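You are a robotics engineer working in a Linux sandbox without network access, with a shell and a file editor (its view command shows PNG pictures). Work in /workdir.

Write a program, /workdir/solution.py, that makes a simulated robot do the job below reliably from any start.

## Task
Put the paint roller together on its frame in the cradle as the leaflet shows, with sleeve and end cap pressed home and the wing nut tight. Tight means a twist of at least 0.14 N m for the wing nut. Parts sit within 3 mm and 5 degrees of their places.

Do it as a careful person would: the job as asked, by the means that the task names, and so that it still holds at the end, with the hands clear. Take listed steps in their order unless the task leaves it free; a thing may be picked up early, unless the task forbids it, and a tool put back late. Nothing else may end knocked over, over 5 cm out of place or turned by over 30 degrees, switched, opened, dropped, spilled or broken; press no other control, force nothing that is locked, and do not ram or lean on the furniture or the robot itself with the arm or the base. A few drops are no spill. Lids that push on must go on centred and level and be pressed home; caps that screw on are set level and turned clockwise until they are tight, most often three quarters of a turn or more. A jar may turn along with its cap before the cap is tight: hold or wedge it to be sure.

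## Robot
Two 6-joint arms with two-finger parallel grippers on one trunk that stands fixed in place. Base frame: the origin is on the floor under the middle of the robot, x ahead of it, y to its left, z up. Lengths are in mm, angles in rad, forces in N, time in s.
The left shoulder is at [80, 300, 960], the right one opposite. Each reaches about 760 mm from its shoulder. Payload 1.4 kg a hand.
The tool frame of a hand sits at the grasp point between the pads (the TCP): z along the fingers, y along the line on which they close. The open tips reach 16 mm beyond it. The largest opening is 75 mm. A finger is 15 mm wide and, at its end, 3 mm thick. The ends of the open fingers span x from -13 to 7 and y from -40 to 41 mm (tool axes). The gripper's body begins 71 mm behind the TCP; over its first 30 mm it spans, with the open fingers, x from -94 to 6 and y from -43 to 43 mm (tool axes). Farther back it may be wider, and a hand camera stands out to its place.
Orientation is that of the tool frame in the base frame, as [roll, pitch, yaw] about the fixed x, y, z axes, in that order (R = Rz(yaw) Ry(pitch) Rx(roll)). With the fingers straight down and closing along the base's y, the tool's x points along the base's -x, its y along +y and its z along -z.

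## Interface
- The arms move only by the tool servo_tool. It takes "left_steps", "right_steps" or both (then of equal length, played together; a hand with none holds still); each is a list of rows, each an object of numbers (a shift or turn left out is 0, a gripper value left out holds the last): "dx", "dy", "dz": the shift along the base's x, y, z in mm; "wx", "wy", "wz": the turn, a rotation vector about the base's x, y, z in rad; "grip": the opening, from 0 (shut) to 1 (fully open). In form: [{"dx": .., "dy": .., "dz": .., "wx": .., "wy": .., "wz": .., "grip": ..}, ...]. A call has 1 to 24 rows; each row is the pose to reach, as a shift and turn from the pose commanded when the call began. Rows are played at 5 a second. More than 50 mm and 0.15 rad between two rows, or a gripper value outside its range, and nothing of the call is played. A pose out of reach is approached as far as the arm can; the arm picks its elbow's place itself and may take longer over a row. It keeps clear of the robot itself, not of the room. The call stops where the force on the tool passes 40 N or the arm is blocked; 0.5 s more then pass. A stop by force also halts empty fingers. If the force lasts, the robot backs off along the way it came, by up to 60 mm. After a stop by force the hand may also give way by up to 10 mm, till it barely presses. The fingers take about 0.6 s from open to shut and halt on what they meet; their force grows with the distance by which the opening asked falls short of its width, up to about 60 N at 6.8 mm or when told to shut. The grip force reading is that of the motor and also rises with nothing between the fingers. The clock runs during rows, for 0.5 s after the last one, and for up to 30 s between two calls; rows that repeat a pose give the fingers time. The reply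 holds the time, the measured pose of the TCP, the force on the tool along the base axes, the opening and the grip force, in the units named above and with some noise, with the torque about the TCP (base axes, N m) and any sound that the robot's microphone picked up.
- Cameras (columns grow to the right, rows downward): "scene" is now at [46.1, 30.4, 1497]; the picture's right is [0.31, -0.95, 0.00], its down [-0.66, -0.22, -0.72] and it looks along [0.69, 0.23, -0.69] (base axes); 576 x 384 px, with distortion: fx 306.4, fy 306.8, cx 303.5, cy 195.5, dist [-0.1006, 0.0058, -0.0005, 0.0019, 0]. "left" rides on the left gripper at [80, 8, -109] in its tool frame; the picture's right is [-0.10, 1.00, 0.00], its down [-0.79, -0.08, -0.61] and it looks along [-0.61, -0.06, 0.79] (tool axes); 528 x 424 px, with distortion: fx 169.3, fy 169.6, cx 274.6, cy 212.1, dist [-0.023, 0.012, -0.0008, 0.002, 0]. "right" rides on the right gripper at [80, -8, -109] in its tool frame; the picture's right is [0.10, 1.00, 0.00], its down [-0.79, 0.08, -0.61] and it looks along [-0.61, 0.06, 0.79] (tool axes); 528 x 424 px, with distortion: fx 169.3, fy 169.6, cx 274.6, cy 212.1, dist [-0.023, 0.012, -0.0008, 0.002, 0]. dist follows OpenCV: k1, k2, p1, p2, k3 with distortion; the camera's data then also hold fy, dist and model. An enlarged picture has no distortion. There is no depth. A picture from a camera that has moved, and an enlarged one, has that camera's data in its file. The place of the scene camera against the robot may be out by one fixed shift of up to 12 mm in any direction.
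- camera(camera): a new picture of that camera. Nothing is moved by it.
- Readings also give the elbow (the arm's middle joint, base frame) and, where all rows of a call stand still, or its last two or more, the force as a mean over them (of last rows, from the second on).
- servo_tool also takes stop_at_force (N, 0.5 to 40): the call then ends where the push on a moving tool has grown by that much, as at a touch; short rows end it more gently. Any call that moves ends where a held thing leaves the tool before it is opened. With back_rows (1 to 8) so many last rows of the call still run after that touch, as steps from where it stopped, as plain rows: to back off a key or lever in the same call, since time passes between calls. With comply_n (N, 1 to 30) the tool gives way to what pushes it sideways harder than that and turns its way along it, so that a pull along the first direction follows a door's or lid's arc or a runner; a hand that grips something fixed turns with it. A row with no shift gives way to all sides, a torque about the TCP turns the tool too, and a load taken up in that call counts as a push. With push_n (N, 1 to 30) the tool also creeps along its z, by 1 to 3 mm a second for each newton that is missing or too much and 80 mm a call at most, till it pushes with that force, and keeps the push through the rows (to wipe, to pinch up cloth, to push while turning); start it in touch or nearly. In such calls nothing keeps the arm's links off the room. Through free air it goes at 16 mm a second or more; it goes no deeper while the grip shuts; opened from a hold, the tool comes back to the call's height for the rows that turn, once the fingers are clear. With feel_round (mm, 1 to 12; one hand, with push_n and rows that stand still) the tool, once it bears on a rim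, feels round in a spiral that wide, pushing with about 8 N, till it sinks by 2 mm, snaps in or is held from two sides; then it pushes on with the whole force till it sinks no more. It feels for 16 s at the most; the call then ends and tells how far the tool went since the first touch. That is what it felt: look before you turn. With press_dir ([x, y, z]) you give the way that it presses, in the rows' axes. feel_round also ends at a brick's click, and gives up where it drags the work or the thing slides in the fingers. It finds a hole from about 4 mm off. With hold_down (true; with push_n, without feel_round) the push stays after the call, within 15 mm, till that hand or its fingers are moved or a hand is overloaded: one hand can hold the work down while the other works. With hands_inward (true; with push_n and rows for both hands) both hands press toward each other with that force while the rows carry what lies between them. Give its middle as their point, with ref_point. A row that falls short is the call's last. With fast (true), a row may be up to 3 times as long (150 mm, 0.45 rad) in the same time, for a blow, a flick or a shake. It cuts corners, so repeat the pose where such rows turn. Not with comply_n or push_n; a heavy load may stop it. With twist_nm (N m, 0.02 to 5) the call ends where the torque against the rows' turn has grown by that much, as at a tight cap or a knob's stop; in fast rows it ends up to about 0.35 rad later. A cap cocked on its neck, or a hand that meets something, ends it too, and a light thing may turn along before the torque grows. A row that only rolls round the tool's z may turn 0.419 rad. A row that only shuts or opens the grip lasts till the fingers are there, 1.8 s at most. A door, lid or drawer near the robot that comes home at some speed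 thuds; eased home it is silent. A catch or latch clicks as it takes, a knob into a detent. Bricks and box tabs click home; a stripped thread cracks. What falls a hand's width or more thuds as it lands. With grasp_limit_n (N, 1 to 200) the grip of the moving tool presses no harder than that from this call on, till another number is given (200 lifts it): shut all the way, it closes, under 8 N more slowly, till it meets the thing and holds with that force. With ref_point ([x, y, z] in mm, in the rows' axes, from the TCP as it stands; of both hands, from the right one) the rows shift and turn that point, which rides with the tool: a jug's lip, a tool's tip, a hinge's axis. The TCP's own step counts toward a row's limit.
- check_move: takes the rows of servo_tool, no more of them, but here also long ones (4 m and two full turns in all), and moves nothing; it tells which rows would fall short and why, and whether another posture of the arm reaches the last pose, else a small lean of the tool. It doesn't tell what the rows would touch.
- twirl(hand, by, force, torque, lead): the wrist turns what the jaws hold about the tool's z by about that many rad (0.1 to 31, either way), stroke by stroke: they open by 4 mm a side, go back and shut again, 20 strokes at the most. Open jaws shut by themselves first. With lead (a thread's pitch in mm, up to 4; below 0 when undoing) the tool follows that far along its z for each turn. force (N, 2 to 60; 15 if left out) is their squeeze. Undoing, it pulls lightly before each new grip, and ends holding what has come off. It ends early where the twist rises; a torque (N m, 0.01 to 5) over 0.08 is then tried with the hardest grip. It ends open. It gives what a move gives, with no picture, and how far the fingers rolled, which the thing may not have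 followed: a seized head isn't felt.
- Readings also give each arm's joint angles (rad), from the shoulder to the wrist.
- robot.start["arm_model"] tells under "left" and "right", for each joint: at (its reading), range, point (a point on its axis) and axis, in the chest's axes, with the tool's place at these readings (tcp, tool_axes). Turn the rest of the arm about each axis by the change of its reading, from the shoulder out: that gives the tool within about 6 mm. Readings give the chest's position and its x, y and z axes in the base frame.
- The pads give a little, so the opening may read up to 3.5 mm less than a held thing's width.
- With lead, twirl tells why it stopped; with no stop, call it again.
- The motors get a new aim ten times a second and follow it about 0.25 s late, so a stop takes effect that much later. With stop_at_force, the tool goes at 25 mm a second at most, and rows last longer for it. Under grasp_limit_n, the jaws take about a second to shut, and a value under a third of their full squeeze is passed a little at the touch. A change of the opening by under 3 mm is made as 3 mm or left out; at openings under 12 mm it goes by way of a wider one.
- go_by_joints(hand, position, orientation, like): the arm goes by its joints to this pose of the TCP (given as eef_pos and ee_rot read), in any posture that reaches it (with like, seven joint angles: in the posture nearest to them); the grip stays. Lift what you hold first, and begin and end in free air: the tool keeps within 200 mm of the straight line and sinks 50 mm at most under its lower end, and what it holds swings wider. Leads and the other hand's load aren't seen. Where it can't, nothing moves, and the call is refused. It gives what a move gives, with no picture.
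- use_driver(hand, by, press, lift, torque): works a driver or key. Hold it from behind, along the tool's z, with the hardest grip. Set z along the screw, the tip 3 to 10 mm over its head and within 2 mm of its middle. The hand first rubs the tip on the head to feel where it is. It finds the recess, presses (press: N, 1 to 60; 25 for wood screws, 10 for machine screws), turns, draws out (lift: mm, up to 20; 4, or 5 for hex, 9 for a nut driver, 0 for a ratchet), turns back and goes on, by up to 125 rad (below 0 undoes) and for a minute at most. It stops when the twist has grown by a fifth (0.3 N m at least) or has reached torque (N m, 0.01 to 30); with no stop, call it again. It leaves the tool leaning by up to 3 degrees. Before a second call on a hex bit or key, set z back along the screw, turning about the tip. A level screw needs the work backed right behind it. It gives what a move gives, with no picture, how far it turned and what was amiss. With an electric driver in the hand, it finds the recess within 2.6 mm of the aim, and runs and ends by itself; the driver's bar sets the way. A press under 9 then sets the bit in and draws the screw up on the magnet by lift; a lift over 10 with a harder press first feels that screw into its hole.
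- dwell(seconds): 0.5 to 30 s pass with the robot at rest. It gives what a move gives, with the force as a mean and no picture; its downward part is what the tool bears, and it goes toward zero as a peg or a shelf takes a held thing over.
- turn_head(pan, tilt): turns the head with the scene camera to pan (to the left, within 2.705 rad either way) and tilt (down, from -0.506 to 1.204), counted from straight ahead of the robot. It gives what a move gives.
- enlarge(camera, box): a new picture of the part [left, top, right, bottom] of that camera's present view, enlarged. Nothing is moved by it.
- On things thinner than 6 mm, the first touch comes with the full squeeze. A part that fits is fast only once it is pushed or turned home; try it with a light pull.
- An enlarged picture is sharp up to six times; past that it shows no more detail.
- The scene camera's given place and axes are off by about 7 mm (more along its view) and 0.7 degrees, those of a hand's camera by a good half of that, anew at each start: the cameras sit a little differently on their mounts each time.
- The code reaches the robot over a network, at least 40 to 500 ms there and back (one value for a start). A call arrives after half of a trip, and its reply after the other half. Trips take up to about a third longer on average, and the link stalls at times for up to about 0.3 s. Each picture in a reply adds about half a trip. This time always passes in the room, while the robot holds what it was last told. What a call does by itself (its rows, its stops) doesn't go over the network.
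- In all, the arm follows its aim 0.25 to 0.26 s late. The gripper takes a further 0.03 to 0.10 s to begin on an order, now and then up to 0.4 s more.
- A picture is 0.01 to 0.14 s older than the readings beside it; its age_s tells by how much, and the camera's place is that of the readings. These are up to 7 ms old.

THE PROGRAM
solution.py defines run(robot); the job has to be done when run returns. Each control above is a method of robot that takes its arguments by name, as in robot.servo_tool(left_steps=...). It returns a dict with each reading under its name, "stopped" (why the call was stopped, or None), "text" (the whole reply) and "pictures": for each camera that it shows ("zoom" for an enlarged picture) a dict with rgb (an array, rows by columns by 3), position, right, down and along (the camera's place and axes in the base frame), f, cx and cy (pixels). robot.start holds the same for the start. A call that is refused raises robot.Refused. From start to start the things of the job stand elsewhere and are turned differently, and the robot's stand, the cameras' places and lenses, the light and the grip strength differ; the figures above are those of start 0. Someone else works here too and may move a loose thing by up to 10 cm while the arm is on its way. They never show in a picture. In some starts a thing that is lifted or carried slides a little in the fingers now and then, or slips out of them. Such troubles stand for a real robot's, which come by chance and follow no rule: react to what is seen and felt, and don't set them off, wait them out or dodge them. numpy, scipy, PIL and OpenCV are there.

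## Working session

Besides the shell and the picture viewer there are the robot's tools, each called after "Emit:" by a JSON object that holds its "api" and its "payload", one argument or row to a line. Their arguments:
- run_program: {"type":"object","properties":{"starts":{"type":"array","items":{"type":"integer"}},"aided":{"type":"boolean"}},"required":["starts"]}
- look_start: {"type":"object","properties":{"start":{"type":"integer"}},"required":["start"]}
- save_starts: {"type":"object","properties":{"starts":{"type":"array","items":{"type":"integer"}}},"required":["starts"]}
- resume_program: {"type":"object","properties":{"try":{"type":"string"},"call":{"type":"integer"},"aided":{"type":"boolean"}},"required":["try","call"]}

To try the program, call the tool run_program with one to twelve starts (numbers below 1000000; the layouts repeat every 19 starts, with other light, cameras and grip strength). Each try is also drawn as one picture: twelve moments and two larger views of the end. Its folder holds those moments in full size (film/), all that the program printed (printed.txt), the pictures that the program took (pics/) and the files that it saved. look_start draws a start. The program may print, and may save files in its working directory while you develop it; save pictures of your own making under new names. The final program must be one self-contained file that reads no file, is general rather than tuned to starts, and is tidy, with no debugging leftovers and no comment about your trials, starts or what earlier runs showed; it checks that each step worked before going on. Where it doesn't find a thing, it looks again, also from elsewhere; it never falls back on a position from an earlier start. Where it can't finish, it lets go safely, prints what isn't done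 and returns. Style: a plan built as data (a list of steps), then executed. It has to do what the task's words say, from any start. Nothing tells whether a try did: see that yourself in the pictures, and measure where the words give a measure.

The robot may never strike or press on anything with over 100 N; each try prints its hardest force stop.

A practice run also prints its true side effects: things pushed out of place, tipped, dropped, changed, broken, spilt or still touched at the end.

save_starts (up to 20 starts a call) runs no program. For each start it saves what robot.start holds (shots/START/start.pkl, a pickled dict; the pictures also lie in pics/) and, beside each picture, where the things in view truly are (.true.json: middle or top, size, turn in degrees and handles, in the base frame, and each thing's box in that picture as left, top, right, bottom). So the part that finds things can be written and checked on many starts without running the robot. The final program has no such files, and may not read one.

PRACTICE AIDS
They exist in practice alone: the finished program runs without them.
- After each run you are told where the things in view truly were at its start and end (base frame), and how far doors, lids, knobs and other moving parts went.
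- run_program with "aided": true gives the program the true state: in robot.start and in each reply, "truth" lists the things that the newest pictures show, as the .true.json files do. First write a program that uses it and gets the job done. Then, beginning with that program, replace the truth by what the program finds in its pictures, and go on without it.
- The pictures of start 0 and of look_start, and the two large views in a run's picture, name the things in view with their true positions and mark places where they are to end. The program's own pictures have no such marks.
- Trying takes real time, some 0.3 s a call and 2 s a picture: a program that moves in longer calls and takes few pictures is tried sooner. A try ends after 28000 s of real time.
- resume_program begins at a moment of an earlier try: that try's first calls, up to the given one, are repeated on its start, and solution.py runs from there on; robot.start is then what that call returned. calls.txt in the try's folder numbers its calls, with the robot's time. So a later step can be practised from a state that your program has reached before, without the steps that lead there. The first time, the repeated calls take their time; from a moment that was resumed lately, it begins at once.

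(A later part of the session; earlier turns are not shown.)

```bash
cd /workdir && cat src/p7*
```

```text
# ------------------------------------------------------------------------------------- planning

HOVER = 60.0                                    # the straight way down to a grasp and up from it
SPAN = PARTS[NUT].holds[0].opening              # of the fingers while they swing round the wing nut
TIP = np.array([6.3, 0, 16])                    # between the fingertips' corners, lowest when the tool leans
TRUNK = Solid(box((-150, 130), (-380, 380), (0, 900)), spacing=500)


def other(hand):
    return HANDS[1 - HANDS.index(hand)]


def home(arm):
    """Joint angles that keep an arm out of the scene camera's view of the table."""
    return arm.solve(pose((230, 1.07 * arm.base[1], 1010), lean(0, 20 * DEG)))


def lifted(T, heights):
    """Pose T raised by each of some heights."""
    return np.array([pose(Z * height) @ T for height in heights])


def clearance(world, hand, qs, width=None, ignore=()):
    """For each row of joint readings, how far the arm and what it holds are from everything else.

    The fingertips may come 5 mm nearer to the table, and the roughly known limbs keep a margin.  The table's
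    left and far edges count as walls, and its right edge as the start of higher furniture with tall things at the back.
    """
    (front, right), (back, left) = world.table
    *limbs, (fingers, tool) = world.limbs(hand, np.array(qs))
    body = [(fingers if width is None else gripper(width), tool, 8, 0), (*limbs[-1], 15, 3)]
    body += [(SOLIDS[name], tool @ world.values[name], 12, 0) for name in world.children(hand) if name not in ignore]
    body += [(*limb, 30, 9) for limb in limbs[:-1]]
    clouds = [solid.dots(spacing) @ T[:, :3, :3].swapaxes(1, 2) + T[:, None, :3, 3] for solid, T, spacing, _ in body]
    margins = np.repeat([margin for *_, margin in body], [cloud.shape[1] for cloud in clouds])
    points = np.concatenate(clouds, axis=1)
    x, y, z = np.moveaxis(points, -1, 0)
    gaps = np.min([z - TABLE + 5 * (np.arange(z.shape[1]) < clouds[0].shape[1]), left - y, back - x,
                   np.maximum(np.maximum(y - right, front - 30 - x), z - TABLE - 180),
                   np.maximum(y - right, front + 280 - x)], axis=0)
    things = [(SOLIDS[name], world.place(name)) for name in SOLIDS
              if name in world.values and name not in ignore and world.parents[name] != hand]
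    things += [] if other(hand) in ignore else world.limbs(other(hand), world.arms[other(hand)].q)
    for solid, T in things + [(TRUNK, np.eye(4))]:
        corners = apply(T, solid.corners)
        (x0, y0, z0), (x1, y1, z1) = corners.min(0) - 60, corners.max(0) + 60
        near = (x > x0) & (x < x1) & (y > y0) & (y < y1) & (z > z0) & (z < z1)
        gaps[near] = np.minimum(gaps[near], solid.gap(apply(inv(T), points[near])))
    return np.minimum((gaps - margins).min(1), 48)


def route(world, hand, goal, width=None):
    """Joint readings that lead clear of everything to a goal: the shortest way through a net of postures."""
    arm, rng = world.arms[hand], np.random.default_rng(0)
    ends, width = np.array([arm.q, goal]), round(max(arm.width, width or 0), 1)
    slack = clearance(world, hand, ends, width) - 2

    def roomy(qs):
        """Whether postures have the room that is due so far from the ends."""
        due = np.minimum((slack + 8 * np.maximum(arm.apart(qs[:, None], ends) - 0.6, 0)).min(1), 25)
        return clearance(world, hand, qs, width) >= due

    def clear(a, b):
        qs = np.linspace(a, b, 4 + int(3 * arm.apart(a, b) + 10 * np.abs(a - b).max()))
        return all(roomy(qs[first::4]).all() for first in (2, 0, 1, 3))

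    if slack[1] < -3:
        raise Trouble(f"there is no room for the {hand} arm")
    if clear(*ends):
        return ends[1:]
    exits = [pose(Z * up) @ T @ pose(-Z * back) for T in arm.tool(ends)
             for up in (0, 30, 70, 130) for back in (0, 30, 80, 140) if up or back]
    between = ends[0] + rng.uniform(0, 1, (250, 1)) * (ends[1] - ends[0]) + rng.normal(0, 0.35, (250, 6))
    nodes = np.vstack([arm.solve(np.array(exits)), between, home(arm)])
    nodes = nodes[arm.leeway(nodes) > -0.02]
    nodes = np.vstack([ends, nodes[roomy(nodes)]])
    costs = arm.apart(nodes[:, None], nodes) + 3 * np.abs(nodes[:, None] - nodes).sum(2)
    costs, passable = 3 + costs ** 1.2, functools.cache(lambda i, j: clear(nodes[i], nodes[j]))
    for _ in range(1200):
        onward, path = dijkstra(costs, indices=1, return_predecessors=True)[1], [0]
        if onward[0] < 0:
            break
        while path[-1] != 1:
            path.append(onward[path[-1]])
        barred = next((leg for leg in zip(path, path[1:]) if not passable(*leg)), None)
        if barred is None:
            return nodes[path[1:]]
        costs[barred] = costs[barred[::-1]] = np.inf
    raise Trouble(f"there is no clear way for the {hand} arm")


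@dataclass(frozen=True)
class Grasp:
    """A way to hold a part: the hand, the hold, and the fingers' tilt about the line on which they close."""

    hand: str
    hold: Hold
    tilt: float

    def tool(self):
        """The tool's pose in the part's frame."""
        hold = self.hold
        pads = pose(hold.point, rot(X * hold.roll) @ lean(0, self.tilt))
        return pads @ pose((0.45 * hold.depth - 2.85, 0, hold.depth - 16))

    @property
    def before(self):
        """The tool's pose in the part's frame, before the fingers come in along its axis."""
        return pose(Z * self.hold.entry) @ self.tool

    def resembles(self, grasp):
        return (self.hand, self.hold) == (grasp.hand, grasp.hold) and abs(self.tilt - grasp.tilt) < 10 * DEG


@functools.cache
def grasps_at(name, hand, hold):
    """The grasps at a hold, but for those in which the closing fingers would meet the part elsewhere."""
    options, fingers = [Grasp(hand, hold, tilt) for tilt in hold.tilts], gripper(hold.width).dots(4)
    return [grasp for grasp in options if not hold.plain or SOLIDS[name].gap(apply(grasp.tool, fingers)).min() > -1]


def end_for_end(name, T):
    """Poses of a part with its ends exchanged."""
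    return T @ pose(Z * PARTS[name].height) @ FLIP


def alike(world, name, T):
    """The poses in which a part is the same as at pose T, for all that is known."""
    spun = T @ hinge(2, np.arange(0, 360, 180 if PARTS[name].winged else 10) * DEG)
    either_way = PARTS[name].reversible and name not in world.tops
    return np.concatenate([spun, end_for_end(name, spun)]) if either_way else spun


def reaches(world, name, T=None):
    """For each grasp that gets at a part, where it is or at pose T: its merit, and the part's pose to take it at."""
    if T is None:
        T = world.place(name)
        T = end_for_end(name, T) if T[:3, 2] @ world.tops.get(name, T[:3, 2]) < 0 else T
    found, places = {}, alike(world, name, T)
    for (hand, arm), (rank, hold) in itertools.product(world.arms.items(), enumerate(PARTS[name].holds)):
        options = grasps_at(name, hand, hold)
        dislikes = np.array([0.04 * sum(map(grasp.resembles, world.tried)) for grasp in options])
        dislikes += 0.2 * (not hold.plain) + 0.02 * rank
        tools = places[:, None] @ np.array([grasp.tool for grasp in options])
        outside = places[:, None] @ np.array([grasp.before for grasp in options])
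        way_in = [tools] + [pose(Z * HOVER * share) @ outside for share in (0.1, 0.3, 0.65, 1)]
        qs = np.array([world.joints(hand, poses) for poses in way_in])
        leeway = np.minimum(arm.leeway(qs).min(0), arm.leeway(world.joints(hand, pose(Z * HOVER) @ tools)))
        floor = np.vstack([PALM.corners, gripper(hold.opening).corners + Z * -3])
        leeway[(tools[..., 2, :3] @ floor.T).min(-1) + tools[..., 2, 3] < TABLE + 2] = -1
        i, j = np.nonzero(leeway > 0.04)
        for first in range(0, len(i), 200):
            a, b = i[first:first + 200], j[first:first + 200]
            gaps = np.full(len(a), np.inf)
            for q in qs:
                if len(a):
                    gaps = np.minimum(gaps, clearance(world, hand, q[a, b], hold.opening, (name, other(hand))))
                    a, b, gaps = a[gaps > 0], b[gaps > 0], gaps[gaps > 0]
            merits = np.minimum(leeway[a, b], 0.2) + np.interp(gaps, (0, 3, 14), (-0.1, 0.075, 0.35)) - dislikes[b]
            merits -= 0.03 * np.abs(qs[0, a, b, 4:]).sum(1) + 0.3 * np.abs(tools[a, b, 2, 1]) * (not hold.side)
            for place, k, merit in zip(places[a], b, merits):
                if merit > found.get(options[k], (-np.inf,))[0]:
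                    found[options[k]] = merit, place
    return found


def ease(world, name):
    """The merit of the best grasp on a part where it is."""
    return max([merit for merit, _ in reaches(world, name).values()], default=-1)


def in_the_way(world, name):
    """The neighbour without which a hand could get at a part."""
    for neighbour in world.children(None):
        if neighbour != name and norm(world.between(name, neighbour)[0][:3, 3]) < 250:
            with world.supposing():
                world.forget(neighbour)
                if ease(world, name) > 0:
                    return neighbour
    world.forget(name)
    raise Trouble(f"no hand can get at the {name}")


def mounting(world, name, grasp, onto="axle"):
    """How a grasp puts a part on the axle or in the sleeve: the merit, the heading and the lowest height reached."""
    if not grasp.hold.plain or not 20 * DEG < grasp.tilt < 120 * DEG:
        return -np.inf, None, None
    part, arm = PARTS[name], world.arms[grasp.hand]
    top = SOLIDS[onto].corners[:, 2].max()
    seat = part.seat if onto == "axle" else top - 6
    headings = np.arange(-180, 180, 5) * DEG
    heights = np.r_[seat + np.array([0, 3, 7, 12, 18, 26, 36]), top, top + 30]
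    qs = world.joints(grasp.hand, world.place(onto) @ hinge(2, headings)[:, None] @ lifted(grasp.tool, heights))
    leeway = arm.leeway(qs).min(1)
    merits = np.interp(leeway, (-0.15, 0.05, 0.2), (-0.75, 0.05, 0.2)) - 0.1 * np.abs(qs[:, -1, 4:]).sum(1)
    best = -np.inf, None, None
    for i in sorted(np.flatnonzero(arm.allows(qs).all(1)), key=lambda i: -merits[i])[:9:2]:
        gaps = np.minimum.accumulate(clearance(world, grasp.hand, qs[i, ::-1], part.width + 14, (name, *HANDS)))[::-1]
        if gaps[6] > 0:
            low = heights[np.argmax(gaps >= min(gaps[6], 2.5))]
            merit = merits[i] - 0.004 * (low - seat) - 0.03 * part.holds.index(grasp.hold) - 0.1 * max(2.5 - gaps[6], 0)
            best = (merit, headings[i], low) if merit > best[0] else best
    return best


def poking(world, point, width, ignore):
    """The hand and the tool's pose that set the fingertips' lower corners on a point as steeply as may be."""
    options = list(itertools.product(np.arange(-90, 91, 5) * DEG, np.arange(20, 81, 2.5) * DEG))
    tools = np.array([pose(point, lean(*option)) @ pose(-TIP) for option in options])
    found = []
    for hand, arm in world.arms.items():
        qs = world.joints(hand, tools)
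        leeway = np.minimum(arm.leeway(qs), arm.leeway(world.joints(hand, pose(Z * 45) @ tools)))
        costs = np.array(options)[:, 1] + np.abs(qs[:, 4:]).sum(1) - 2 * np.minimum(leeway, 0.2)
        for i in sorted(np.flatnonzero(leeway > 0.06), key=lambda i: costs[i])[:20]:
            if clearance(world, hand, qs[[i]], width, (*ignore, *HANDS))[0] > 4:
                found.append((costs[i], hand, tools[i]))
    if not found:
        raise Trouble("no hand can get at the top of the axle")
    return min(found, key=lambda option: option[0])[1:]


def spanner(world, heading, tilt):
    """The tool's pose with the fingers on either side of the wing nut."""
    return world.place("axle") @ pose(Z * (world.values[NUT][2, 3] + 14), lean(heading, tilt)) @ pose(-4 * Z)


def swivel(world):
    """The hand and the tilt with which the fingers can swing widest round the wing nut, and the headings' range."""
    headings, found = np.arange(-130, 131, 5) * DEG, []
    for hand, tilt in itertools.product(HANDS, np.array([60, 70, 80, 90]) * DEG):
        qs = world.joints(hand, np.array([spanner(world, heading, tilt) for heading in headings]))
        free = np.flatnonzero(world.arms[hand].leeway(qs) > 0.1)
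        if len(free):
            free = free[clearance(world, hand, qs[free], SPAN, ("axle", *PARTS, *HANDS)) > 15]
        for span in np.split(headings[free], np.flatnonzero(np.diff(free) > 1) + 1):
            if len(span) > 20:
                spare = max(np.ptp(span) - 130 * DEG, 0) / 2
                found.append((np.ptp(span) - 2 * spare - 0.2 * tilt, hand, tilt, span[0] + spare, span[-1] - spare))
    if not found:
        raise Trouble(f"no hand has room to turn the {NUT}")
    return max(found)[1:]


def free_spots(world, name):
    """A few open places on the table before the cradle."""
    (front, right), (_, left) = world.table
    axle = world.place("axle")[:3, 3]
    spots = box(np.arange(front + 70, axle[0] - 80, 30), np.arange(right + 150, left - 150, 30), [TABLE + 10])
    gaps = np.min([SOLIDS[thing].gap(apply(inv(world.place(thing)), spots))
                   for thing in SOLIDS if thing in world.values and thing != name], axis=0)
    merits, found = np.minimum(gaps, 120) - 0.1 * np.abs(spots[:, 1]) - 0.3 * np.abs(spots[:, 0] - 460), []
    while len(found) < 4 and merits.max() > -100:
        found.append(spots[np.argmax(merits)] - 10 * Z)
        merits[np.linalg.norm(spots - found[-1], axis=1) < 110] = -np.inf
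    return found


def stagings(world, name):
    """Open places to set a part down, upright or lying, the best first: for each, what reaches() gives."""
    part = PARTS[name]
    (upright, half), (lying, period) = part.rests()[:2]
    rests = [(upright, yaw) for yaw in np.arange(0, half + 0.01, 30 * DEG)]
    rests += [(lying, yaw) for yaw in np.arange(0, 2 * np.pi if name in world.tops else period, 30 * DEG)]
    for spot, (rest, yaw) in itertools.product(free_spots(world, name), rests):
        puts, rolls = reaches(world, name, pose(spot, rot(Z * yaw)) @ rest), rest is lying and not part.winged
        yield {grasp: (merit - 0.15 * rolls, place) for grasp, (merit, place) in puts.items()
               if not grasp.hold.side or place[2, 2] > 0.9}


def choose(world, name, fitness=None, aside=False):
    """The best grasp on a part for a use, which is mounting it unless a fitness of grasps is given.

    Gives the grasp, the part's pose to take it at, and a pose to set it down at if it goes aside or needs a new hold.
    """
    takes = reaches(world, name)
    fitness = functools.cache(fitness or (lambda grasp: mounting(world, name, grasp)[0]))
    plans = [] if aside else [(merit + fitness(grasp), grasp, None) for grasp, (merit, _) in takes.items()]
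    enough = min(0.45, max([merit for merit, _ in takes.values()], default=-np.inf) + 0.1)
    places = stagings(world, name)
    while max([plan[0] for plan in plans], default=-np.inf) < enough and (puts := next(places, None)) is not None:
        if puts.keys() & takes.keys():
            onward = max(merit + fitness(grasp) for grasp, (merit, _) in puts.items())
        for grasp in puts.keys() & takes.keys():
            merit = min(puts[grasp][0], takes[grasp][0]) + 0.15
            plans.append((min(merit, onward) - 0.05 if onward > -np.inf else merit - 1, grasp, puts[grasp][1]))
    merit, grasp, stage = max(plans, key=lambda plan: plan[0], default=(-np.inf, None, None))
    if merit == -np.inf:
        raise Trouble(f"no hand can get at the {name}")
    return grasp, takes[grasp][1], stage


def vantages(world, hand, point, across=None):
    """Joint readings from which a hand's camera has a free view of a point: across a direction, else from above."""
    arm, eye = world.arms[hand], world.values[hand + " camera"][:3, 3]
    options = list(itertools.product(np.arange(-120, 121, 15) * DEG, np.arange(15, 76, 15) * DEG, (230, 300, 380)))
    sights = np.array([lean(heading, np.pi / 2 - dip)[:, 2] for heading, dip, _ in options])
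    axes = np.array([lean(heading, 78 * DEG - dip) for heading, dip, _ in options])
    eyes = point - sights * np.array(options)[:, 2:]
    qs = world.joints(hand, np.array([pose(p - R @ eye, R) for p, R in zip(eyes, axes)]))
    _, dips, distances = np.array(options).T
    merits = dips if across is None else -0.3 * dips - 1.5 * (sights @ across) ** 2
    merits = merits - distances / 600 - 0.1 * np.abs(qs[:, 4:]).sum(1)
    order = [i for i in np.argsort(-merits) if arm.leeway(qs[i]) > 0.08]
    screens = [(solid, inv(T)) for solid, T in world.limbs(other(hand), world.arms[other(hand)].q)[:-1]]
    screens += [(SOLIDS[name], inv(world.place(name))) for name in ("cradle", "leaflet") if name in world.values]
    return [qs[i] for i, gap in zip(order, clearance(world, hand, qs[order])) if gap > 38
            and not any(solid.hides(apply(T, eyes[i]), apply(T, [point]), 8 * (solid in LIMBS.values()))[0]
                        for solid, T in screens)]
```

```bash
cd /workdir && cat src/p8*
```

```text
# --------------------------------------------------------------------------------------- moving

def travel(world, hand, goal, width=None):
    """Goes clear of everything to joint readings; more slowly, if the arm is stopped for trailing its aim."""
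    arm = world.arms[hand]
    if not arm.allows(goal):
        raise Trouble(f"a place is out of the {hand} arm's reach")
    for pace in (0.7, 0.35):
        try:
            for q in route(world, hand, goal, width):
                arm.follow([q], pace, width)
            return
        except Stopped as stop:
            if "blocked" not in str(stop):
                raise
    raise Trouble(f"the {hand} arm is blocked")


def steer(world, hand, T, pace=0.25):
    """Moves the tool along a straight line to pose T."""
    start = world.place(hand)
    step = offset(start, T)
    path = [start @ nudge(share * step) for share in np.linspace(0, 1, 7)[1:]]
    world.arms[hand].follow(world.joints(hand, np.array(path)), pace)


def settle(world, hand, T, point, tolerance, tries=8):
    """Jogs a point of the tool and its turn to within six tolerances of pose T.  Tells whether it had to."""
    arm = world.arms[hand]
    return arm.settle(arm.tool(arm.q) @ inv(world.place(hand)) @ T, point, np.array(tolerance), tries)


def nodded(arm, q, height):
    """Joint angles that raise or lower the tool by the shoulder alone, which keeps it on a true line."""
    return np.clip(q + np.eye(6)[1] * height / arm.jacobian(q, 0 * Z)[2, 1], arm.low, arm.high)


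def headroom(world, hand, height):
    """Joint readings that take the tool up by a height: straight while the arm can, then by the shoulder alone."""
    arm = world.arms[hand]
    qs = world.joints(hand, lifted(world.place(hand), np.linspace(0, height, 11)))
    qs[0] = arm.q
    for i in range(1, len(qs)):
        if not arm.allows(qs[i]):
            qs[i] = nodded(arm, qs[i - 1], height / 10)
    return qs[1:]


def rise(world, hand, height, pace=0.4):
    world.arms[hand].follow(headroom(world, hand, height), pace)


def withdraw(world, hand):
    """Raises a hand that is close to things till it is clear."""
    arm = world.arms[hand]
    qs = np.vstack([arm.q, headroom(world, hand, 200)])
    best = np.argmax(np.minimum(clearance(world, hand, qs), 35))
    if best:
        arm.follow(qs[1:best + 1], 0.4)


def nod(world, hand, height, pace=0.1):
    arm = world.arms[hand]
    arm.follow([nodded(arm, arm.q, height)], pace, rest=2)


def park(world, hands=HANDS):
    """Takes hands home, the nearer one first."""
    for hand in sorted(hands, key=lambda hand: world.place(hand)[0, 3]):
        arm = world.arms[hand]
        if norm(arm.q - home(arm)) > 0.1:
            travel(world, hand, home(arm))


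def watch(world, hand, point, across=None):
    """Brings a hand's camera to a view of a point; tells whether there is one."""
    views = vantages(world, hand, point, across)
    if views:
        travel(world, hand, views[0], Arm.OPENING)
    return bool(views)


def approach(world, hand, T, width, point):
    """Takes a tool to pose T, and the other hand to watch a point from the side.

    Gives the cameras that have the work in view.
    """
    goal = world.joints(hand, T)
    if not clearance(world, hand, [goal], width, ["axle", "cradle", *PARTS])[0] > 35:
        park(world, [other(hand)])
    travel(world, hand, goal, width)
    if not watch(world, other(hand), point, unit(T[:3, 2] * [1, 1, 0])):
        return [hand, "scene"]
    world.look(other(hand), "cradle")
    return [hand, other(hand)]


# --------------------------------------------------------------------------------------- seeing

def corners(world, name):
    return apply(world.place(name), world.solid(name).corners)


def stack(world):
    return ["axle", *world.children("axle")]


def see_loose(world, picture, name):
    """Fits a part that lies loose, on the table or in the sleeve, and may have been nudged."""
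    axes = pose(Z * PARTS[name].height / 2, world.values[name][:3, :3].T)
    spread = np.array([2, 2, 4, 0.15, 0.15, 0] if world.parents[name] else [6, 6, 0.5, 0.01, 0.01, 0.12])
    for share, least in ((0.03, 0.48), (1, 0.55)):
        before = world.cov.copy()
        world.loosen(name, share * spread, axes)
        if found := world.see(picture, name, least=least):
            break
        world.cov = before
    return found


def look_at_loose(world, camera, name):
    return see_loose(world, world.shoot(camera, corners(world, name), 20), name)


def survey(world):
    """Confirms or finds anew each part that should be loose."""
    park(world)
    loose = [name for name in PARTS if world.parents.get(name) in (None, SLEEVE)]
    picture = world.shoot("scene", box(*world.table.T, [TABLE]), 0)
    for name in [name for name in loose if name in world.values]:
        gone = world.see(picture, name, least=0.5) is False and not look_at_loose(world, "scene", name)
        if gone or refuted(world, name, corners(world, name).mean(0)):
            world.forget(name)
    find_parts(world, picture, loose)


def see_held(world, picture, name):
    """Fits a part that is in a hand.  That hand's own camera also tells whether it has slid in the fingers."""
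    hand, held = world.parents[name], world.values[name]
    if picture.camera != hand:
        return world.see(picture, name)
    pads = inv(held)[:3, 3]
    world.loosen(name, [0.3, 0.1, 0.3, 0.003, 0.006, 0.003], pose(pads, held[:3, :3].T))
    with world.supposing():
        slid = world.match(picture, name, [(hand, held, [7, 1, 7, 0.06, 0.25, 0.06], pads)])
    if slid is None or slid.merit < 0.45:
        return world.see(picture, name)
    if not world.see(picture, name, least=max(slid.merit - 0.12, 0.45)):
        world.accept(slid)
    return True


def see_stack(world, picture, but=None):
    """Fits the axle and the parts on it: first as a whole, which is hard to mistake, then one by one."""
    found = world.see(picture, "stack", [("axle", np.eye(4), [0.8, 0.8, 0.5, 0.008, 0.008, 0], 150 * Z)], 0.35)
    world.forget("stack")
    for thing in stack(world)[::-1] if found else ():
        if thing != but:
            world.see(picture, thing)
    return found


def look_at_work(world, cameras, name, low=AXLE_TOP - 45):
    """Looks at a part together with the axle and what is on it, from a height up."""
    for camera in cameras:
        points = np.vstack([corners(world, name), apply(world.place("axle"), box((-9, 9), (-9, 9), (low, low + 45)))])
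        picture = world.shoot(camera, points)
        see_stack(world, picture)
        if world.parents[name] in HANDS and not see_held(world, picture, name) and camera == world.parents[name]:
            raise Trouble(f"the {name} isn't seen in the hand")


def jolt(world):
    """Allows for the frame's having shifted in the cradle under a touch, and the parts on their axle."""
    world.loosen("axle", [0.4, 0.8, 0.1, 0.008, 0.004, 0], pose(Z * 20))
    for name in world.children("axle"):
        T = world.values[name]
        centred = pose(Z * T[2, 3], swing(T[:3, 2], Z) @ T[:3, :3])
        world.put(name, "axle", centred, [0.6, 0.6, 0.5, 0.012, 0.012, 0.1 * PARTS[name].winged])


def on_axle(world, name):
    """A part's pose against the axle: how far its lower face is off the axis, its height, and its lean."""
    T = world.between("axle", name)[0]
    return norm(T[:2, 3]), T[2, 3], angle(T[:3, 2], Z)


# ------------------------------------------------------------------------------------- handling

def holding(world, name):
    """Whether the fingers stand as far apart as they would on a part."""
    grasp = world.grasps[name]
    return 0.4 * grasp.hold.width < world.arms[grasp.hand].width < 2 * PARTS[name].radius + 3


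def check_hold(world, name):
    """Looks how a part sits in the fingers, and takes note if it has turned in them."""
    hand, hold = world.parents[name], world.grasps[name].hold
    if not holding(world, name) or not see_held(world, world.shoot(hand, corners(world, name)), name):
        raise Trouble(f"the {name} isn't seen in the hand")
    world.grasps[name] = min(grasps_at(name, hand, hold),
                             key=lambda grasp: norm(rotvec((grasp.tool @ world.values[name])[:3, :3])))


def pick(world, name, grasp, place):
    """Takes a part that stands at a pose on the table, and lifts it."""
    hand, hold, arm = grasp.hand, grasp.hold, world.arms[grasp.hand]
    spin = inv(world.place(name)) @ place

    def goal(tool, height=0):
        return pose(Z * height) @ world.place(name) @ spin @ tool

    world.tried.append(grasp)
    hovers = world.joints(hand, lifted(goal(grasp.before), HOVER + np.arange(0, 61, 15)))
    gaps = [min(clearance(world, hand, [q], hold.opening)[0], 22) if arm.allows(q) else -np.inf for q in hovers]
    travel(world, hand, hovers[np.argmax(gaps)], hold.opening)
    if not look_at_loose(world, hand, name):
        world.blanks.append((name, corners(world, name).mean(0)))
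        raise Trouble(f"the {name} isn't where it was")
    height = world.place(hand)[2, 3] - goal(grasp.before)[2, 3]
    settle(world, hand, goal(grasp.before, height), 11 * Z, [2.5, 2.5, 10, 0.06, 0.06, 0.1], tries=4)
    steer(world, hand, goal(grasp.before, 12))
    for _ in range(3):
        if look_at_loose(world, hand, name) is False:
            raise Trouble(f"the {name} has moved")
        if not settle(world, hand, goal(grasp.before), 11 * Z, [1.4, 1.4, 1.2, 0.03, 0.03, 0.05]):
            break
    if hold.entry:
        nod(world, hand, -0.8 * hold.entry)
        settle(world, hand, goal(grasp.tool), 11 * Z, [3, 3, 3, 0.1, 0.1, 0.1], tries=3)
    arm.grip(PARTS[name].squeeze)
    world.grasps[name] = grasp
    if not holding(world, name) or arm.width < hold.width - 6 and hold.plain:
        raise Trouble(f"the fingers missed the {name}")
    spread = [2.5, 0.7, 2.5, 0.03, 0.06, 0.03] if hold.plain else [3, 3, 3, 0.15, 0.15, 0.15]
    world.put(name, hand, inv(grasp.tool), spread, hold.point)
    rise(world, hand, HOVER)
    check_hold(world, name)


def set_down(world, name, stage):
    """Puts a held part on the table at a pose, to be taken anew."""
    hand, opening = world.parents[name], min(world.grasps[name].hold.width + 14, Arm.OPENING)

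    def goal(height):
        T = stage @ inv(world.values[name])
        return pose(Z * (height + max(TABLE - apply(T, gripper(opening).corners)[:, 2].min(), 0))) @ T

    park(world, [other(hand)])
    travel(world, hand, world.joints(hand, goal(HOVER)))
    world.look(hand, "cradle")
    check_hold(world, name)
    steer(world, hand, goal(14))
    settle(world, hand, goal(4), 11 * Z, [5, 5, 2, 0.03, 0.03, 0.1])
    nod(world, hand, -14)
    if name in world.tops:
        world.tops[name] = stage[:3, 2]
    world.forget(name)
    world.arms[hand].fingers(opening, rows=3)
    rise(world, hand, HOVER)


def put_back(world, name):
    """Sets a held part down in the open, in whichever way its grasp allows."""
    with contextlib.suppress(Trouble):
        check_hold(world, name)
    options = (puts[world.grasps[name]] for puts in stagings(world, name) if world.grasps[name] in puts)
    options = list(itertools.islice(options, 4))
    if not options:
        raise Trouble(f"there is no place to put the {name}")
    set_down(world, name, max(options, key=lambda option: option[0])[1])


def poise(world, name, onto, heading, height):
    """The tool's pose that holds a part at a height over the foot of the axle or of the sleeve."""
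    return world.place(onto) @ pose(Z * height, rot(Z * heading)) @ inv(world.values[name])


def align(world, name, look, goal, tolerance):
    """Jogs the middle of a held part's lower face to where the tool's pose goal() has it, looking after each move."""
    hand = world.parents[name]
    for _ in range(7):
        look()
        if not settle(world, hand, goal(), world.values[name][:3, 3], tolerance):
            break
    if norm(((goal() - world.place(hand)) @ world.values[name])[:2, 3]) > 3:
        raise Trouble(f"the {name} doesn't come into line")


def started(world, name):
    """Whether a held part has come far enough onto the axle to be let go."""
    part = PARTS[name]
    off, height, _ = on_axle(world, name)
    if part.winged:
        return off < 1.5 and height < AXLE_TOP
    return off < 3 and height < (AXLE_TOP - 5 if part.mouth == AXLE_TOP else part.mouth + 1)


def thread(world, name):
    """Brings a held part over the axle, starts it there, and lowers it as far as the hand can go."""
    hand, part = world.parents[name], PARTS[name]
    _, heading, low = mounting(world, name, world.grasps[name])
    if heading is None:
        raise Trouble(f"the hold on the {name} doesn't suit the axle")
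    goal = functools.partial(poise, world, name, "axle", heading)
    cameras = approach(world, hand, goal(AXLE_TOP + 30), None, apply(world.place("axle"), Z * part.mouth))
    look = functools.partial(look_at_work, world, cameras, name, part.mouth - 45)
    tolerance = np.array([0.6, 0.6, 2, 0.03, 0.03, 0.1]) * (1 if part.mouth == AXLE_TOP else 1.5)
    look_at_work(world, cameras, name, COLLAR)
    world.hush()
    for _ in range(5):
        steer(world, hand, goal(part.mouth + 13))
        align(world, name, look, lambda: goal(part.mouth + 4), tolerance)
        nod(world, hand, -20)
        jolt(world)
        look()
        if started(world, name):
            break
        rise(world, hand, 26, 0.25)
        jolt(world)
        look()
    else:
        raise Trouble(f"the {name} doesn't go on")
    if part.mouth == AXLE_TOP and not part.winged:
        drop = on_axle(world, name)[1] - max(low, part.seat + part.snug) - 3
        steer(world, hand, pose(-max(drop, 0) * world.place("axle")[:3, 2]) @ world.place(hand), 0.15)
    return cameras


def clear_axle(world, hand):
    rise(world, hand, max(TABLE + AXLE_TOP + 45 - world.place(hand)[2, 3], 20))


def leave(world, name):
    """Lets go of a part on the axle and takes the hand up, clear of the axle."""
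    hand, part = world.parents[name], PARTS[name]
    T = world.between("axle", name)[0]
    height = T[2, 3] if part.winged else part.seat + part.snug
    world.put(name, "axle", pose(Z * height, swing(T[:3, 2], Z) @ T[:3, :3]), [1, 1, 3, 0.02, 0.02, 0.2 * part.winged])
    world.arms[hand].fingers(world.grasps[name].hold.width + 14, rows=3)
    clear_axle(world, hand)


def try_cap(world):
    """Lets the held end cap drop into the standing sleeve; gives how far it then stays above its seat."""
    hand, top, seat = world.parents[CAP], PARTS[SLEEVE].height, PARTS[CAP].seat - PARTS[SLEEVE].seat
    heading = mounting(world, CAP, world.grasps[CAP], SLEEVE)[1]
    if heading is None:
        raise Trouble(f"the hold on the {CAP} doesn't suit the {SLEEVE}")
    goal = functools.partial(poise, world, CAP, SLEEVE, heading)
    cameras = approach(world, hand, goal(top + 30), None, apply(world.place(SLEEVE), Z * top))

    def look():
        seen = set()
        for camera in cameras:
            picture = world.shoot(camera, np.vstack([corners(world, CAP), corners(world, SLEEVE)]))
            for name in (SLEEVE, CAP):
                if (see_held if world.parents[name] == hand else see_loose)(world, picture, name):
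                    seen.add(name)
        if len(seen) < 2:
            raise Trouble(f"the {CAP} and the {SLEEVE} aren't where they should be")

    look()
    steer(world, hand, goal(top + 13))
    align(world, CAP, look, lambda: goal(top + 4), [1, 1, 2, 0.03, 0.03, 0.1])
    # A cap that is let go right at the mouth may cock and jam on its way down.
    for depth in (3, 9.5):
        settle(world, hand, goal(top - depth), world.values[CAP][:3, 3], [1.5, 1.5, 1.5, 0.04, 0.04, 0.2], tries=4)
    foot = world.between(SLEEVE, CAP)[0][:3, 3]
    if norm(foot[:2]) > 5 or foot[2] > top + 5:
        raise Trouble(f"the {CAP} isn't in the {SLEEVE}'s mouth")
    world.arms[hand].fingers(world.grasps[CAP].hold.opening, rows=3)
    world.loosen(SLEEVE, [2, 2, 0, 0.005, 0.005, 0])
    world.put(CAP, SLEEVE, pose(Z * (seat + 1)), [0.4, 0.4, 2, 0.015, 0.015, 0])
    look()
    look()
    rise(world, hand, 40)
    proud = world.values[CAP][2, 3] - seat
    if not -1 < proud < 2.5 or angle(world.values[CAP][:3, 2], Z) > 3 * DEG:
        raise Trouble(f"the {CAP} hasn't dropped into the {SLEEVE}")
    return proud


def measure(world, name, cameras, anywhere=False):
    """Finds a part at or near its seat, or anywhere on the axle; gives its height above its seat, or None."""
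    part, seen = PARTS[name], False
    heights = np.arange(part.seat, AXLE_TOP + 5 if anywhere else part.seat + part.snug + 1, 6)
    guesses = [("axle", pose(Z * height, rot(Z * yaw)), [0.6, 0.6, 2.5, 0.02, 0.02, 0.15 * part.winged])
               for height in heights for yaw in np.arange(0, 180 if part.winged else 1, 15) * DEG]
    span = box(*[(-part.radius, part.radius)] * 2, (part.seat - 25, max(part.seat + part.height + 10, AXLE_TOP)))
    jolt(world)
    for camera in cameras:
        picture = world.shoot(camera, apply(world.place("axle"), span))
        if see_stack(world, picture, name) is not False or not part.winged:
            seen = world.see(picture, name, [None] if seen else guesses, 0.6 if anywhere else 0.5) or seen
    return on_axle(world, name)[1] - part.seat if seen else None


def touch(world, name, width):
    """Sets two fingertips, this far apart, lightly on top of a part on the axle; gives the hand and the cameras."""
    def top():
        return apply(world.place(name), Z * PARTS[name].height)

    def goal(height):
        return pose(top() + Z * height, T[:3, :3]) @ pose(-TIP)

    hand, T = poking(world, top(), width, [name])
    cameras = approach(world, hand, goal(45), width, top())
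    look_at_work(world, cameras, name)
    steer(world, hand, goal(13))
    for _ in range(4):
        look_at_work(world, cameras, name)
        if not settle(world, hand, goal(4), TIP, [1.2, 1.2, 2, 0.03, 0.03, 0.08]):
            break
    nod(world, hand, top()[2] - apply(world.place(hand), TIP)[2] - 6)
    return hand, cameras


def find_nut(world, hand):
    """Finds the wing nut on the axle; gives its height above its seat."""
    for camera in (hand, hand, "scene"):
        height = measure(world, NUT, [camera])
        if height is not None:
            return height
        world.loosen(hand + " offset", np.full(6, 0.005))
    world.forget(NUT)
    raise Trouble(f"the {NUT} isn't seen on the axle")


def sweep(world, hand, tilt, heading):
    """Swings the fingers round the wing nut to a heading."""
    headings = np.linspace(yaw_of(world.between("axle", hand)[0]), heading, 10)[1:]
    path = world.joints(hand, np.array([spanner(world, heading, tilt) for heading in headings]))
    world.arms[hand].follow(path, 0.9)


def stroke(world, hand, tilt, start, end, squeeze, step=np.pi, limit=np.inf):
    """Grips the wing nut at a heading, turns the hand toward another and lets go.

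    It goes by steps, and ends early at a limit to the twist.  Gives the twist at the end, how far
    the hand and the nut have turned, and the nut's height above its seat.
    """
    arm, before = world.arms[hand], yaw_of(world.values[NUT])
    sweep(world, hand, tilt, start)
    settle(world, hand, spanner(world, start, tilt), 4 * Z, [4, 3, 4, 0.1, 0.1, 0.15], tries=4)
    with contextlib.suppress(Stopped):      # the fingers may slide from its hub onto its wings
        arm.grip(squeeze)
    if not 2 < arm.width < PARTS[NUT].width + 5:
        raise Trouble(f"the fingers missed the {NUT}")
    with contextlib.suppress(Stopped):
        for heading in np.linspace(start, end, 2 + int((start - end) / step))[1:]:
            sweep(world, hand, tilt, heading)
            if arm.twist > limit:
                break
    twist, swept = arm.twist, start - heading
    arm.fingers(SPAN)
    height = find_nut(world, hand)
    return twist, swept, swept / 2 + wrap(before - yaw_of(world.values[NUT]) - swept / 2, np.pi), height
```

```bash
cd /workdir && cat src/p9*; cat t51.py; cat ed.py
```

```text
# ------------------------------------------------------------------------------------------ job

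SNUG, TIGHT = 0.22, 0.4     # N m as read: more than the joints' friction, and more by over the twist asked for


def get_ready(world):
    """Lifts the hands out of the way and finds the cradle, the table and the leaflet."""
    for arm in world.arms.values():
        T = arm.tool(arm.q)
        arm.follow([arm.solve(pose((*T[:2, 3], 1000), lean(0, 20 * DEG))), home(arm)])
    for pan, tilt in ((0, 0.92), (0.15, 0.85), (-0.15, 1), (0.5, 0.8), (-0.5, 0.8)):
        picture = world.turn_head(pan, tilt)
        if find_cradle(world, picture):
            find_table(world, picture)
            if find_leaflet(world, picture):
                return
    raise Trouble("the cradle or the leaflet isn't seen")


def calibrate(world, hand):
    """Learns an arm's errors from how its camera sees its fingers and the cradle."""
    world.see(world.shoot(hand, apply(world.place(hand), box((0, 5), (-40, 40), (-25, 16)))), hand)
    seen = 0
    for across in (X, Y, unit(X + Y), unit(X - Y)):
        if seen < 2 and watch(world, hand, apply(world.place("cradle"), (0, -50, 110)), across):
            picture = world.shoot(hand, np.vstack([corners(world, "cradle"), corners(world, "axle")]), 25)
            seen += bool(world.see(picture, "cradle") and world.see(picture, "axle"))
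    park(world)
    if not seen:
        raise Trouble(f"the {hand} camera doesn't see the cradle")


def search(world, name):
    """Looks for a part from above with the hands' cameras."""
    for x, y in ((90, -80), (60, 150), (-130, 60), (-120, -220), (60, -280), (-80, 330)):
        point = apply(world.place("axle"), (x, y, 0))
        for hand in sorted(HANDS, key=lambda hand: norm(world.arms[hand].base - point)):
            if watch(world, hand, point):
                picture = world.shoot(hand)
                world.see(picture, "cradle")
                find_parts(world, picture, [name], patience=4)
                park(world)
                if name in world.values:
                    return
    world.blanks.clear()
    world.likeness[name] = max(world.likeness[name] - 0.06, 0.4)
    raise Trouble(f"the {name} isn't seen")


def locate(world, name):
    """Finds a part that isn't mounted: on the table, else on the axle, else where the scene camera can't see it."""
    survey(world)
    if name not in world.values and measure(world, name, ["scene"], anywhere=True) is None:
        search(world, name)
    if name in world.tops and abs(world.place(name)[:3, 2] @ world.tops[name]) < 0.7:
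        del world.tops[name]


def move_aside(world, name):
    """Sets a part down in the open."""
    grasp, place, stage = choose(world, name, aside=True)
    pick(world, name, grasp, place)
    set_down(world, name, stage)


def make_room(world):
    """Moves into the open each part that the growing roller would put out of reach."""
    for turn_, name in enumerate(PARTS):
        with contextlib.suppress(Trouble):
            if name not in world.values:
                locate(world, name)
        if world.parents.get(name, "axle") is None:
            with world.supposing():
                for earlier in list(PARTS)[:turn_]:
                    world.put(earlier, "axle", pose(Z * PARTS[earlier].seat), np.zeros(6))
                later = ease(world, name)
            if later < 0.2 and ease(world, name) > later + 0.1:
                move_aside(world, name)
                survey(world)


def fetch(world, name, fitness=None):
    """Takes up a part with a hold that suits its use, after clearing its way or setting it down anew if need be."""
    for _ in range(5):
        locate(world, name)
        if world.parents[name] == "axle":
            return
        if name == SLEEVE and name not in world.tops and fitness is None:
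            find_top(world)
        elif not reaches(world, name):
            move_aside(world, in_the_way(world, name))
        else:
            grasp, place, stage = choose(world, name, fitness)
            pick(world, name, grasp, place)
            if stage is None:
                return
            set_down(world, name, stage)
    raise Trouble(f"no hold on the {name} suits its use")


def stand(world, name):
    """Has a part stand on end in the open."""
    for _ in range(3):
        locate(world, name)
        spots = free_spots(world, name)
        if world.place(name)[2, 2] > 0.9 and any(norm(world.place(name)[:3, 3] - spot) < 60 for spot in spots):
            return
        puts = reaches(world, name, pose(spots[0]))
        fetch(world, name, lambda grasp: puts[grasp][0] - 0.2 if grasp in puts else -np.inf)
        if world.grasps[name] not in puts:
            raise Trouble(f"the {name} has turned in the fingers")
        set_down(world, name, puts[world.grasps[name]][1])
    raise Trouble(f"the {name} doesn't stand")


def find_top(world):
    """Finds the sleeve's top end, which alone has a catch for the end cap: laid in there, the cap stays proud."""
    if SLEEVE not in world.tops:
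        stand(world, SLEEVE)
        fetch(world, CAP, lambda grasp: mounting(world, CAP, grasp, SLEEVE)[0])
        world.tops[SLEEVE] = Z if try_cap(world) > 0.85 else -Z
    if world.parents.get(CAP) == SLEEVE:
        survey(world)
        move_aside(world, CAP)


def mount(world, name):
    """Puts a part on the axle."""
    part, cameras = PARTS[name], []
    if world.parents.get(name) != "axle":
        fetch(world, name)
    if world.parents[name] in HANDS:
        cameras = thread(world, name)[1:]
        leave(world, name)
    elif on_axle(world, name)[1] > part.seat + part.snug + 3 and not part.winged:
        cameras = nudge_down(world, name)
    if measure(world, name, cameras + ["scene"]) is None or on_axle(world, name)[1] > part.seat + part.snug + 3:
        world.forget(name)
        raise Trouble(f"the {name} isn't down on the axle")


def nudge_down(world, name):
    """Pushes lightly on a part that has stuck on its way down the axle."""
    hand, cameras = touch(world, name, 2 * PARTS[name].radius - 8)
    world.arms[hand].push(-8 * Z, TIP)
    clear_axle(world, hand)
    return cameras


def press(world, name, width):
    """Presses a part with two fingertips, this far apart, harder each time till it snaps and is seen to be down."""
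    hand, cameras = touch(world, name, width)
    for force in (16, 21, 26, 31):
        world.arms[hand].push(-force * Z, TIP)
        height = measure(world, name, cameras[::-1])
        if height is None or height < 2.2 and world.heard("snap"):
            break
        nod(world, hand, TABLE + PARTS[name].seat + PARTS[name].height + height - apply(world.place(hand), TIP)[2] - 5)
    clear_axle(world, hand)
    height = measure(world, name, cameras + ["scene"])
    if height is None or height > 2.5:
        raise Trouble(f"the {name} isn't home")
    if not world.heard("snap"):
        world.doubts.append(f"the {name} is down, but wasn't heard to snap home")


def tighten(world):
    """Runs the wing nut down by quarter turns, held by its tips and by its sides in turn, and makes it tight."""
    if world.parents.get(NUT) != "axle":
        mount(world, NUT)
    hand, tilt, low, high = swivel(world)
    middle = (low + high) / 2
    park(world, [other(hand)])
    travel(world, hand, world.joints(hand, pose(Z * 45) @ spanner(world, middle, tilt)), SPAN)
    height, down = find_nut(world, hand), False
    steer(world, hand, spanner(world, middle, tilt))
    for _ in range(60):
        yaw = yaw_of(world.values[NUT])
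        if down:
            # Fingers that close at a slant to the wings bear on them squarely, and can't slip off.
            starts = np.linspace(low + 25 * DEG, high, 30)
            slants = (yaw + 90 * DEG - starts) % np.pi
            best = np.argmin(np.abs(slants - 35 * DEG) + 0.2 * np.abs(starts - middle))
            start, slant = starts[best], slants[best]
            end = max(start - np.clip(90 * DEG - slant, 10 * DEG, 40 * DEG), low - 10 * DEG)
            manner = 25 if 25 * DEG < slant < 60 * DEG else 40, 7 * DEG, TIGHT
        else:
            start = high - (high - yaw) % (90 * DEG)
            end = max(high - (100 if abs(wrap(start - yaw, np.pi)) < 0.1 else 115) * DEG, low)
            manner = (40, 11 * DEG, SNUG) if height < 0.8 else (15,)
        twist, swept, turned, height = stroke(world, hand, tilt, start, end, *manner)
        if down and twist > TIGHT and turned < 12 * DEG:
            rise(world, hand, 50)
            return
        down = height < 2 and (twist > SNUG or turned < max(swept - 35 * DEG, swept / 2))
    raise Trouble(f"the {NUT} doesn't come tight")


def inspect(world):
    """Takes the hands clear and sees that the parts which show are at their places."""
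    park(world)
    for name in (SLEEVE, CAP, "bush", NUT):
        height = measure(world, name, ["scene"])
        if height is not None and abs(height) > 3:
            raise Trouble(f"the {name} is {height:.0f} mm off its place")


def recover(world):
    """Leaves a held part on the axle or on the table, and takes the empty hands into the open."""
    if world.table is None:
        return
    for hand, arm in world.arms.items():
        for name in world.children(hand):
            arm.grip(PARTS[name].squeeze)
            if not holding(world, name):
                world.forget(name)
                world.tops.pop(name, None)
            elif started(world, name):
                leave(world, name)
            else:
                withdraw(world, hand)
                put_back(world, name)
        if arm.squeeze > 3:
            arm.fingers(arm.width + 16, rows=3)
        withdraw(world, hand)
    park(world)


def let_go(world):
    """Lowers whatever is still held onto what is under it, and opens the fingers."""
    for hand, arm in world.arms.items():
        for name in world.children(hand):
            qs = headroom(world, hand, TABLE - corners(world, name)[:, 2].min())
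            with contextlib.suppress(Trouble):
                arm.follow(qs[:1 + np.argmin(np.r_[clearance(world, hand, qs) > 5, False])], 0.2)
            world.forget(name)
            arm.fingers(arm.width + 16, rows=3)


PLAN = [
    (get_ready,),
    (calibrate, "left"),
    (calibrate, "right"),
    (make_room,),
    (mount, "hub"),
    (mount, "spacer tube"),
    (find_top,),
    (mount, SLEEVE),
    (press, SLEEVE, 42),
    (mount, CAP),
    (press, CAP, 24),
    (mount, "bush"),
    (mount, NUT),
    (tighten,),
    (inspect,),
]


def execute(world, plan, attempts=8):
    """Does the steps in their order, each anew after a mishap of any kind.  Gives those that aren't done."""
    for done, (step, *details) in enumerate(plan):
        world.tried, world.blanks = [], []
        for attempt in range(attempts):
            try:
                if attempt:
                    recover(world)
                step(world, *details)
                break
            except Exception as mishap:
                print(f"{step.__name__}: {mishap}")
        else:
            for way_out in (recover, let_go, recover):
                    way_out(world)
            return plan[done:]
    return []


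def run(robot):
    world = World(robot)
    undone = execute(world, PLAN)
    for step, *details in undone:
        print("Not done:", step.__name__, *details[:1])
    for doubt in world.doubts:
        print("Not sure:", doubt)
    if not undone and not world.doubts:
        print("The roller is assembled and its wing nut is tight.")
from lib import *
import glob
from multiprocessing import Pool
def measures(o):
    blur=np.hypot(0.3,0.06*o.picture.f[0]/norm(apply(o.T,o.points.mean(0))))
    g,s=o.edges(2); v=s*np.exp(-(g/(3*blur))**2)
    K=np.exp(4*(o.normals@o.normals.T-1)); w=1/K.sum(1)
    loc=(K@v)/K.sum(1)
    return float(v.mean()),float((v*w).sum()/w.sum()),float(loc.min())
def one(r):
    out=[]
    D=pickle.load(open(r+'/log.pkl','rb')); name_pics(r,D['log']); tr={}
    src=open('/workdir/dev.py').read(); exec(src[src.index('def _pack'):src.index('_init=')],globals())
    for e in D['log']:
        for t in e.get('truth',[]) or []: tr[t['name']]=t
        if e['pictures'] and e['name']=='enlarge' and e['tag'].split()[:1] in (['survey'],['search']):
            P=None
            for f in e['fits']:
                n=f['name']
                if n in PARTS and TN[n] in tr and f['merit']>0.4:
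                    P=P or picof(e)
                    if P.camera=='scene' and P.f[0]<700: continue
                    c=apply(P.reported@f['T'],Z*PARTS[n].height/2); d=norm(c-tr[TN[n]]['centre'])
                    o=Outline(P,SOLIDS[n],f['T'],[],most=2000); k=np.linalg.norm(o.pixels[:,None]-f['px'],axis=2).min(1)<2
                    o.points,o.pixels,o.normals=o.points[k],o.pixels[k],o.normals[k]
                    if len(o)<15: continue
                    other=min([norm(c-t['centre']) for k,t in tr.items() if k in TN.values() and k!=TN[n]])
                    out.append((n,bool(d<32),bool(other<50),round(float(f['merit']),2),*np.round(measures(o),2).tolist(),r[5:8]+'_'+r[-2:],e['n'],P.camera))
    return out
if __name__=='__main__':
    R=sum(Pool(2).map(one,sorted(glob.glob('runs/04[789]_*')+glob.glob('runs/051_*'))),[])
    for n in PARTS:
        g=[x for x in R if x[0]==n and x[1] and x[3]>0.55]; b=[x for x in R if x[0]==n and not x[1] and not x[2]]
        print(n,'true',len(g),*[np.percentile([x[k] for x in g],[0,5,50]) for k in (3,4,5,6)])
        print('   lowest',[x[3:] for x in sorted(g,key=lambda x:x[5])[:4]])
        print('   false',len(b),[x[3:] for x in sorted(b,key=lambda x:-x[3])[:6]])
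def sub(f,a,b,n=1):
    import glob
    f=glob.glob(f'/workdir/src/{f}*.py')[0] if not f.endswith('.py') else f
    s=open(f).read(); assert s.count(a)>=1,(f,a); open(f,'w').write(s.replace(a,b) if n==0 else s.replace(a,b,n))
def fn(f,name,new):
    """replace top-level def/class `name` by text"""
    import glob,re
    f=glob.glob(f'/workdir/src/{f}*.py')[0]; s=open(f).read()
    m=re.search(r'^(?:@.*\n)*(?:def|class) '+name+r'\b.*?(?=\n\n\n|\Z)',s,re.S|re.M) if False else re.search(r'^(?:def|class) '+name+r'\b.*?(?=\n\n\n|\n\Z)',s,re.S|re.M); assert m,name
    open(f,'w').write(s[:m.start()]+new.strip('\n')+s[m.end():] if new else s[:m.start()]+s[m.end()+3:])
```

```bash
cd /workdir && cat t13.py lib.py; cat runs/052_start108/printed.txt | head -30; nproc
```

```text
exec(open('lib.py').read())
LEAF={0:(86,81),1:(73,56),3:(110,13),4:(107,-71),5:(141,23),6:(114,31),7:(146,-95),8:(120,25),10:(155,22),12:(143,-34),13:(154,56),14:(154,-59)}
def true_world(st):
    w=World(Still(start_of(st))); tr=truth_of(st); c=np.array(tr['roller frame']['centre'])+[0,100,0]; c[2]=740
    w.put('cradle',None,pose(c),np.zeros(6)); w.put('axle','cradle',np.eye(4),np.zeros(6)); w.table=c[:2]+[[-247,-410],[375,492]]
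    w.put('leaflet',None,pose(c+[*LEAF.get(st,(140,0)),0]),np.zeros(6))
    for n,p in PARTS.items():
        t=tr[TN[n]]; T=p.rests()[1 if t['tilt']>45 else 0][0]; T=turn(Z*(t['yaw']-90)*DEG)@T; mid=apply(T,Z*p.height/2)
        w.put(n,None,pose(np.r_[(t['centre']-mid)[:2],740])@T,np.zeros(6))
    for h,y in (('left',1),('right',-1)): w.arms[h].q=w.arms[h].solve(pose((230,y*320,1010),lean(0,20*DEG)))
    return w
def sh(n,g): return f"{n[:4]} {g.hand[0]}{PARTS[n].holds.index(g.hold)} b{g.tilt/DEG:.0f}"
if __name__=='__main__':
  for st in eval(sys.argv[1]):
    w=true_world(st); print(st,w.place('axle')[:2,3],end=': ')
    for n,p in PARTS.items():
        t0=time.time()
        try:
            tk=reaches(w,n); g,_,S=choose(w,n); m=mounting(w,n,g)
            print(f"{sh(n,g)} m{tk[g][0]:.2f}",f"+{m[0]:.2f} drop{m[2]-p.seat:.0f}" if S is None else f'STAGE {angle(S[:3,2],Z)/DEG:.0f}',f'{time.time()-t0:.0f}s',end=' | ',flush=True)
        except Trouble as e: print(n,'FAIL',end=' | ')
        w.put(n,'axle',pose(Z*p.seat),np.zeros(6))
    print()
import glob as _g
for _p in sorted(_g.glob('/workdir/src/p*.py')): exec(compile(open(_p).read(),_p,'exec'))
import pickle,sys,json,time
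from PIL import Image, ImageDraw
from show import sheet
np.set_printoptions(precision=2,suppress=True,linewidth=170)
def start_of(st): return pickle.load(open(f'/workdir/shots/{st%19}/start.pkl','rb'))
def truth_of(st):
    t=json.load(open(f'/workdir/shots/{st%19}/pics/000_scene.true.json')); t=t if isinstance(t,list) else t['things']
    return {x['name']:x for x in t}
class Still:
    def __init__(s,start): s.start=start
from show import load,rgb_of,name_pics
TN={'hub':'roller hub','spacer tube':'spacer tube','sleeve':'roller sleeve','end cap':'roller end cap','bush':'brass bush','wing nut':'wing nut'}
def drawfit(fit,txt=''):
    o=fit.outline; im=Image.fromarray(o.picture.rgb); d=ImageDraw.Draw(im)
    if len(o):
        g,s=o.edges(2)
        for (u,v),gg,ss in zip(o.pixels,g,s): d.rectangle([u-.4,v-.4,u+.4,v+.4],fill=(0,255,0) if abs(gg)<1 and ss>.4 else (255,0,0))
    d.text((3,15),f'{fit.name} {fit.support:.2f} m {fit.merit:.2f} {txt}',fill=(255,0,255)); return im
def picof(e):
    cam=e['args']['camera']; return Picture(cam,dict(e['pictures']['zoom' if e['name']=='enlarge' else cam],rgb=rgb_of(e)))
def world_at(r,n):
    """saved world at or before call n, with the arms as read at n"""
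    D=pickle.load(open(f'/workdir/runs/{r}/log.pkl','rb')); key=max([k for k in D['states'] if k[0]<=n],key=lambda k:k[0]); st,args=pickle.loads(D['states'][key])
    src=open('/workdir/dev.py').read(); exec(src[src.index('def _pack'):src.index('_init=')],globals())
    name_pics(f'/workdir/runs/{r}',D['log'])
    w=restore(Still(D['start']),st); e=[e for e in D['log'] if e['n']<=n and 'left_eef_pos' in e][-1]
    for a in w.arms.values(): a.read(e)
    return w,D
mount: stopped in row 6 (left hand): the held thing left the tool; the commanded pose is now the measured one
mount: the end cap isn't seen
mount: the end cap isn't seen
mount: the end cap isn't seen
mount: the end cap isn't seen
mount: the end cap isn't seen
mount: the end cap isn't seen
mount: the end cap isn't seen
Not done: mount end cap
Not done: press end cap
Not done: mount bush
Not done: mount wing nut
Not done: tighten
Not done: inspect
2
```

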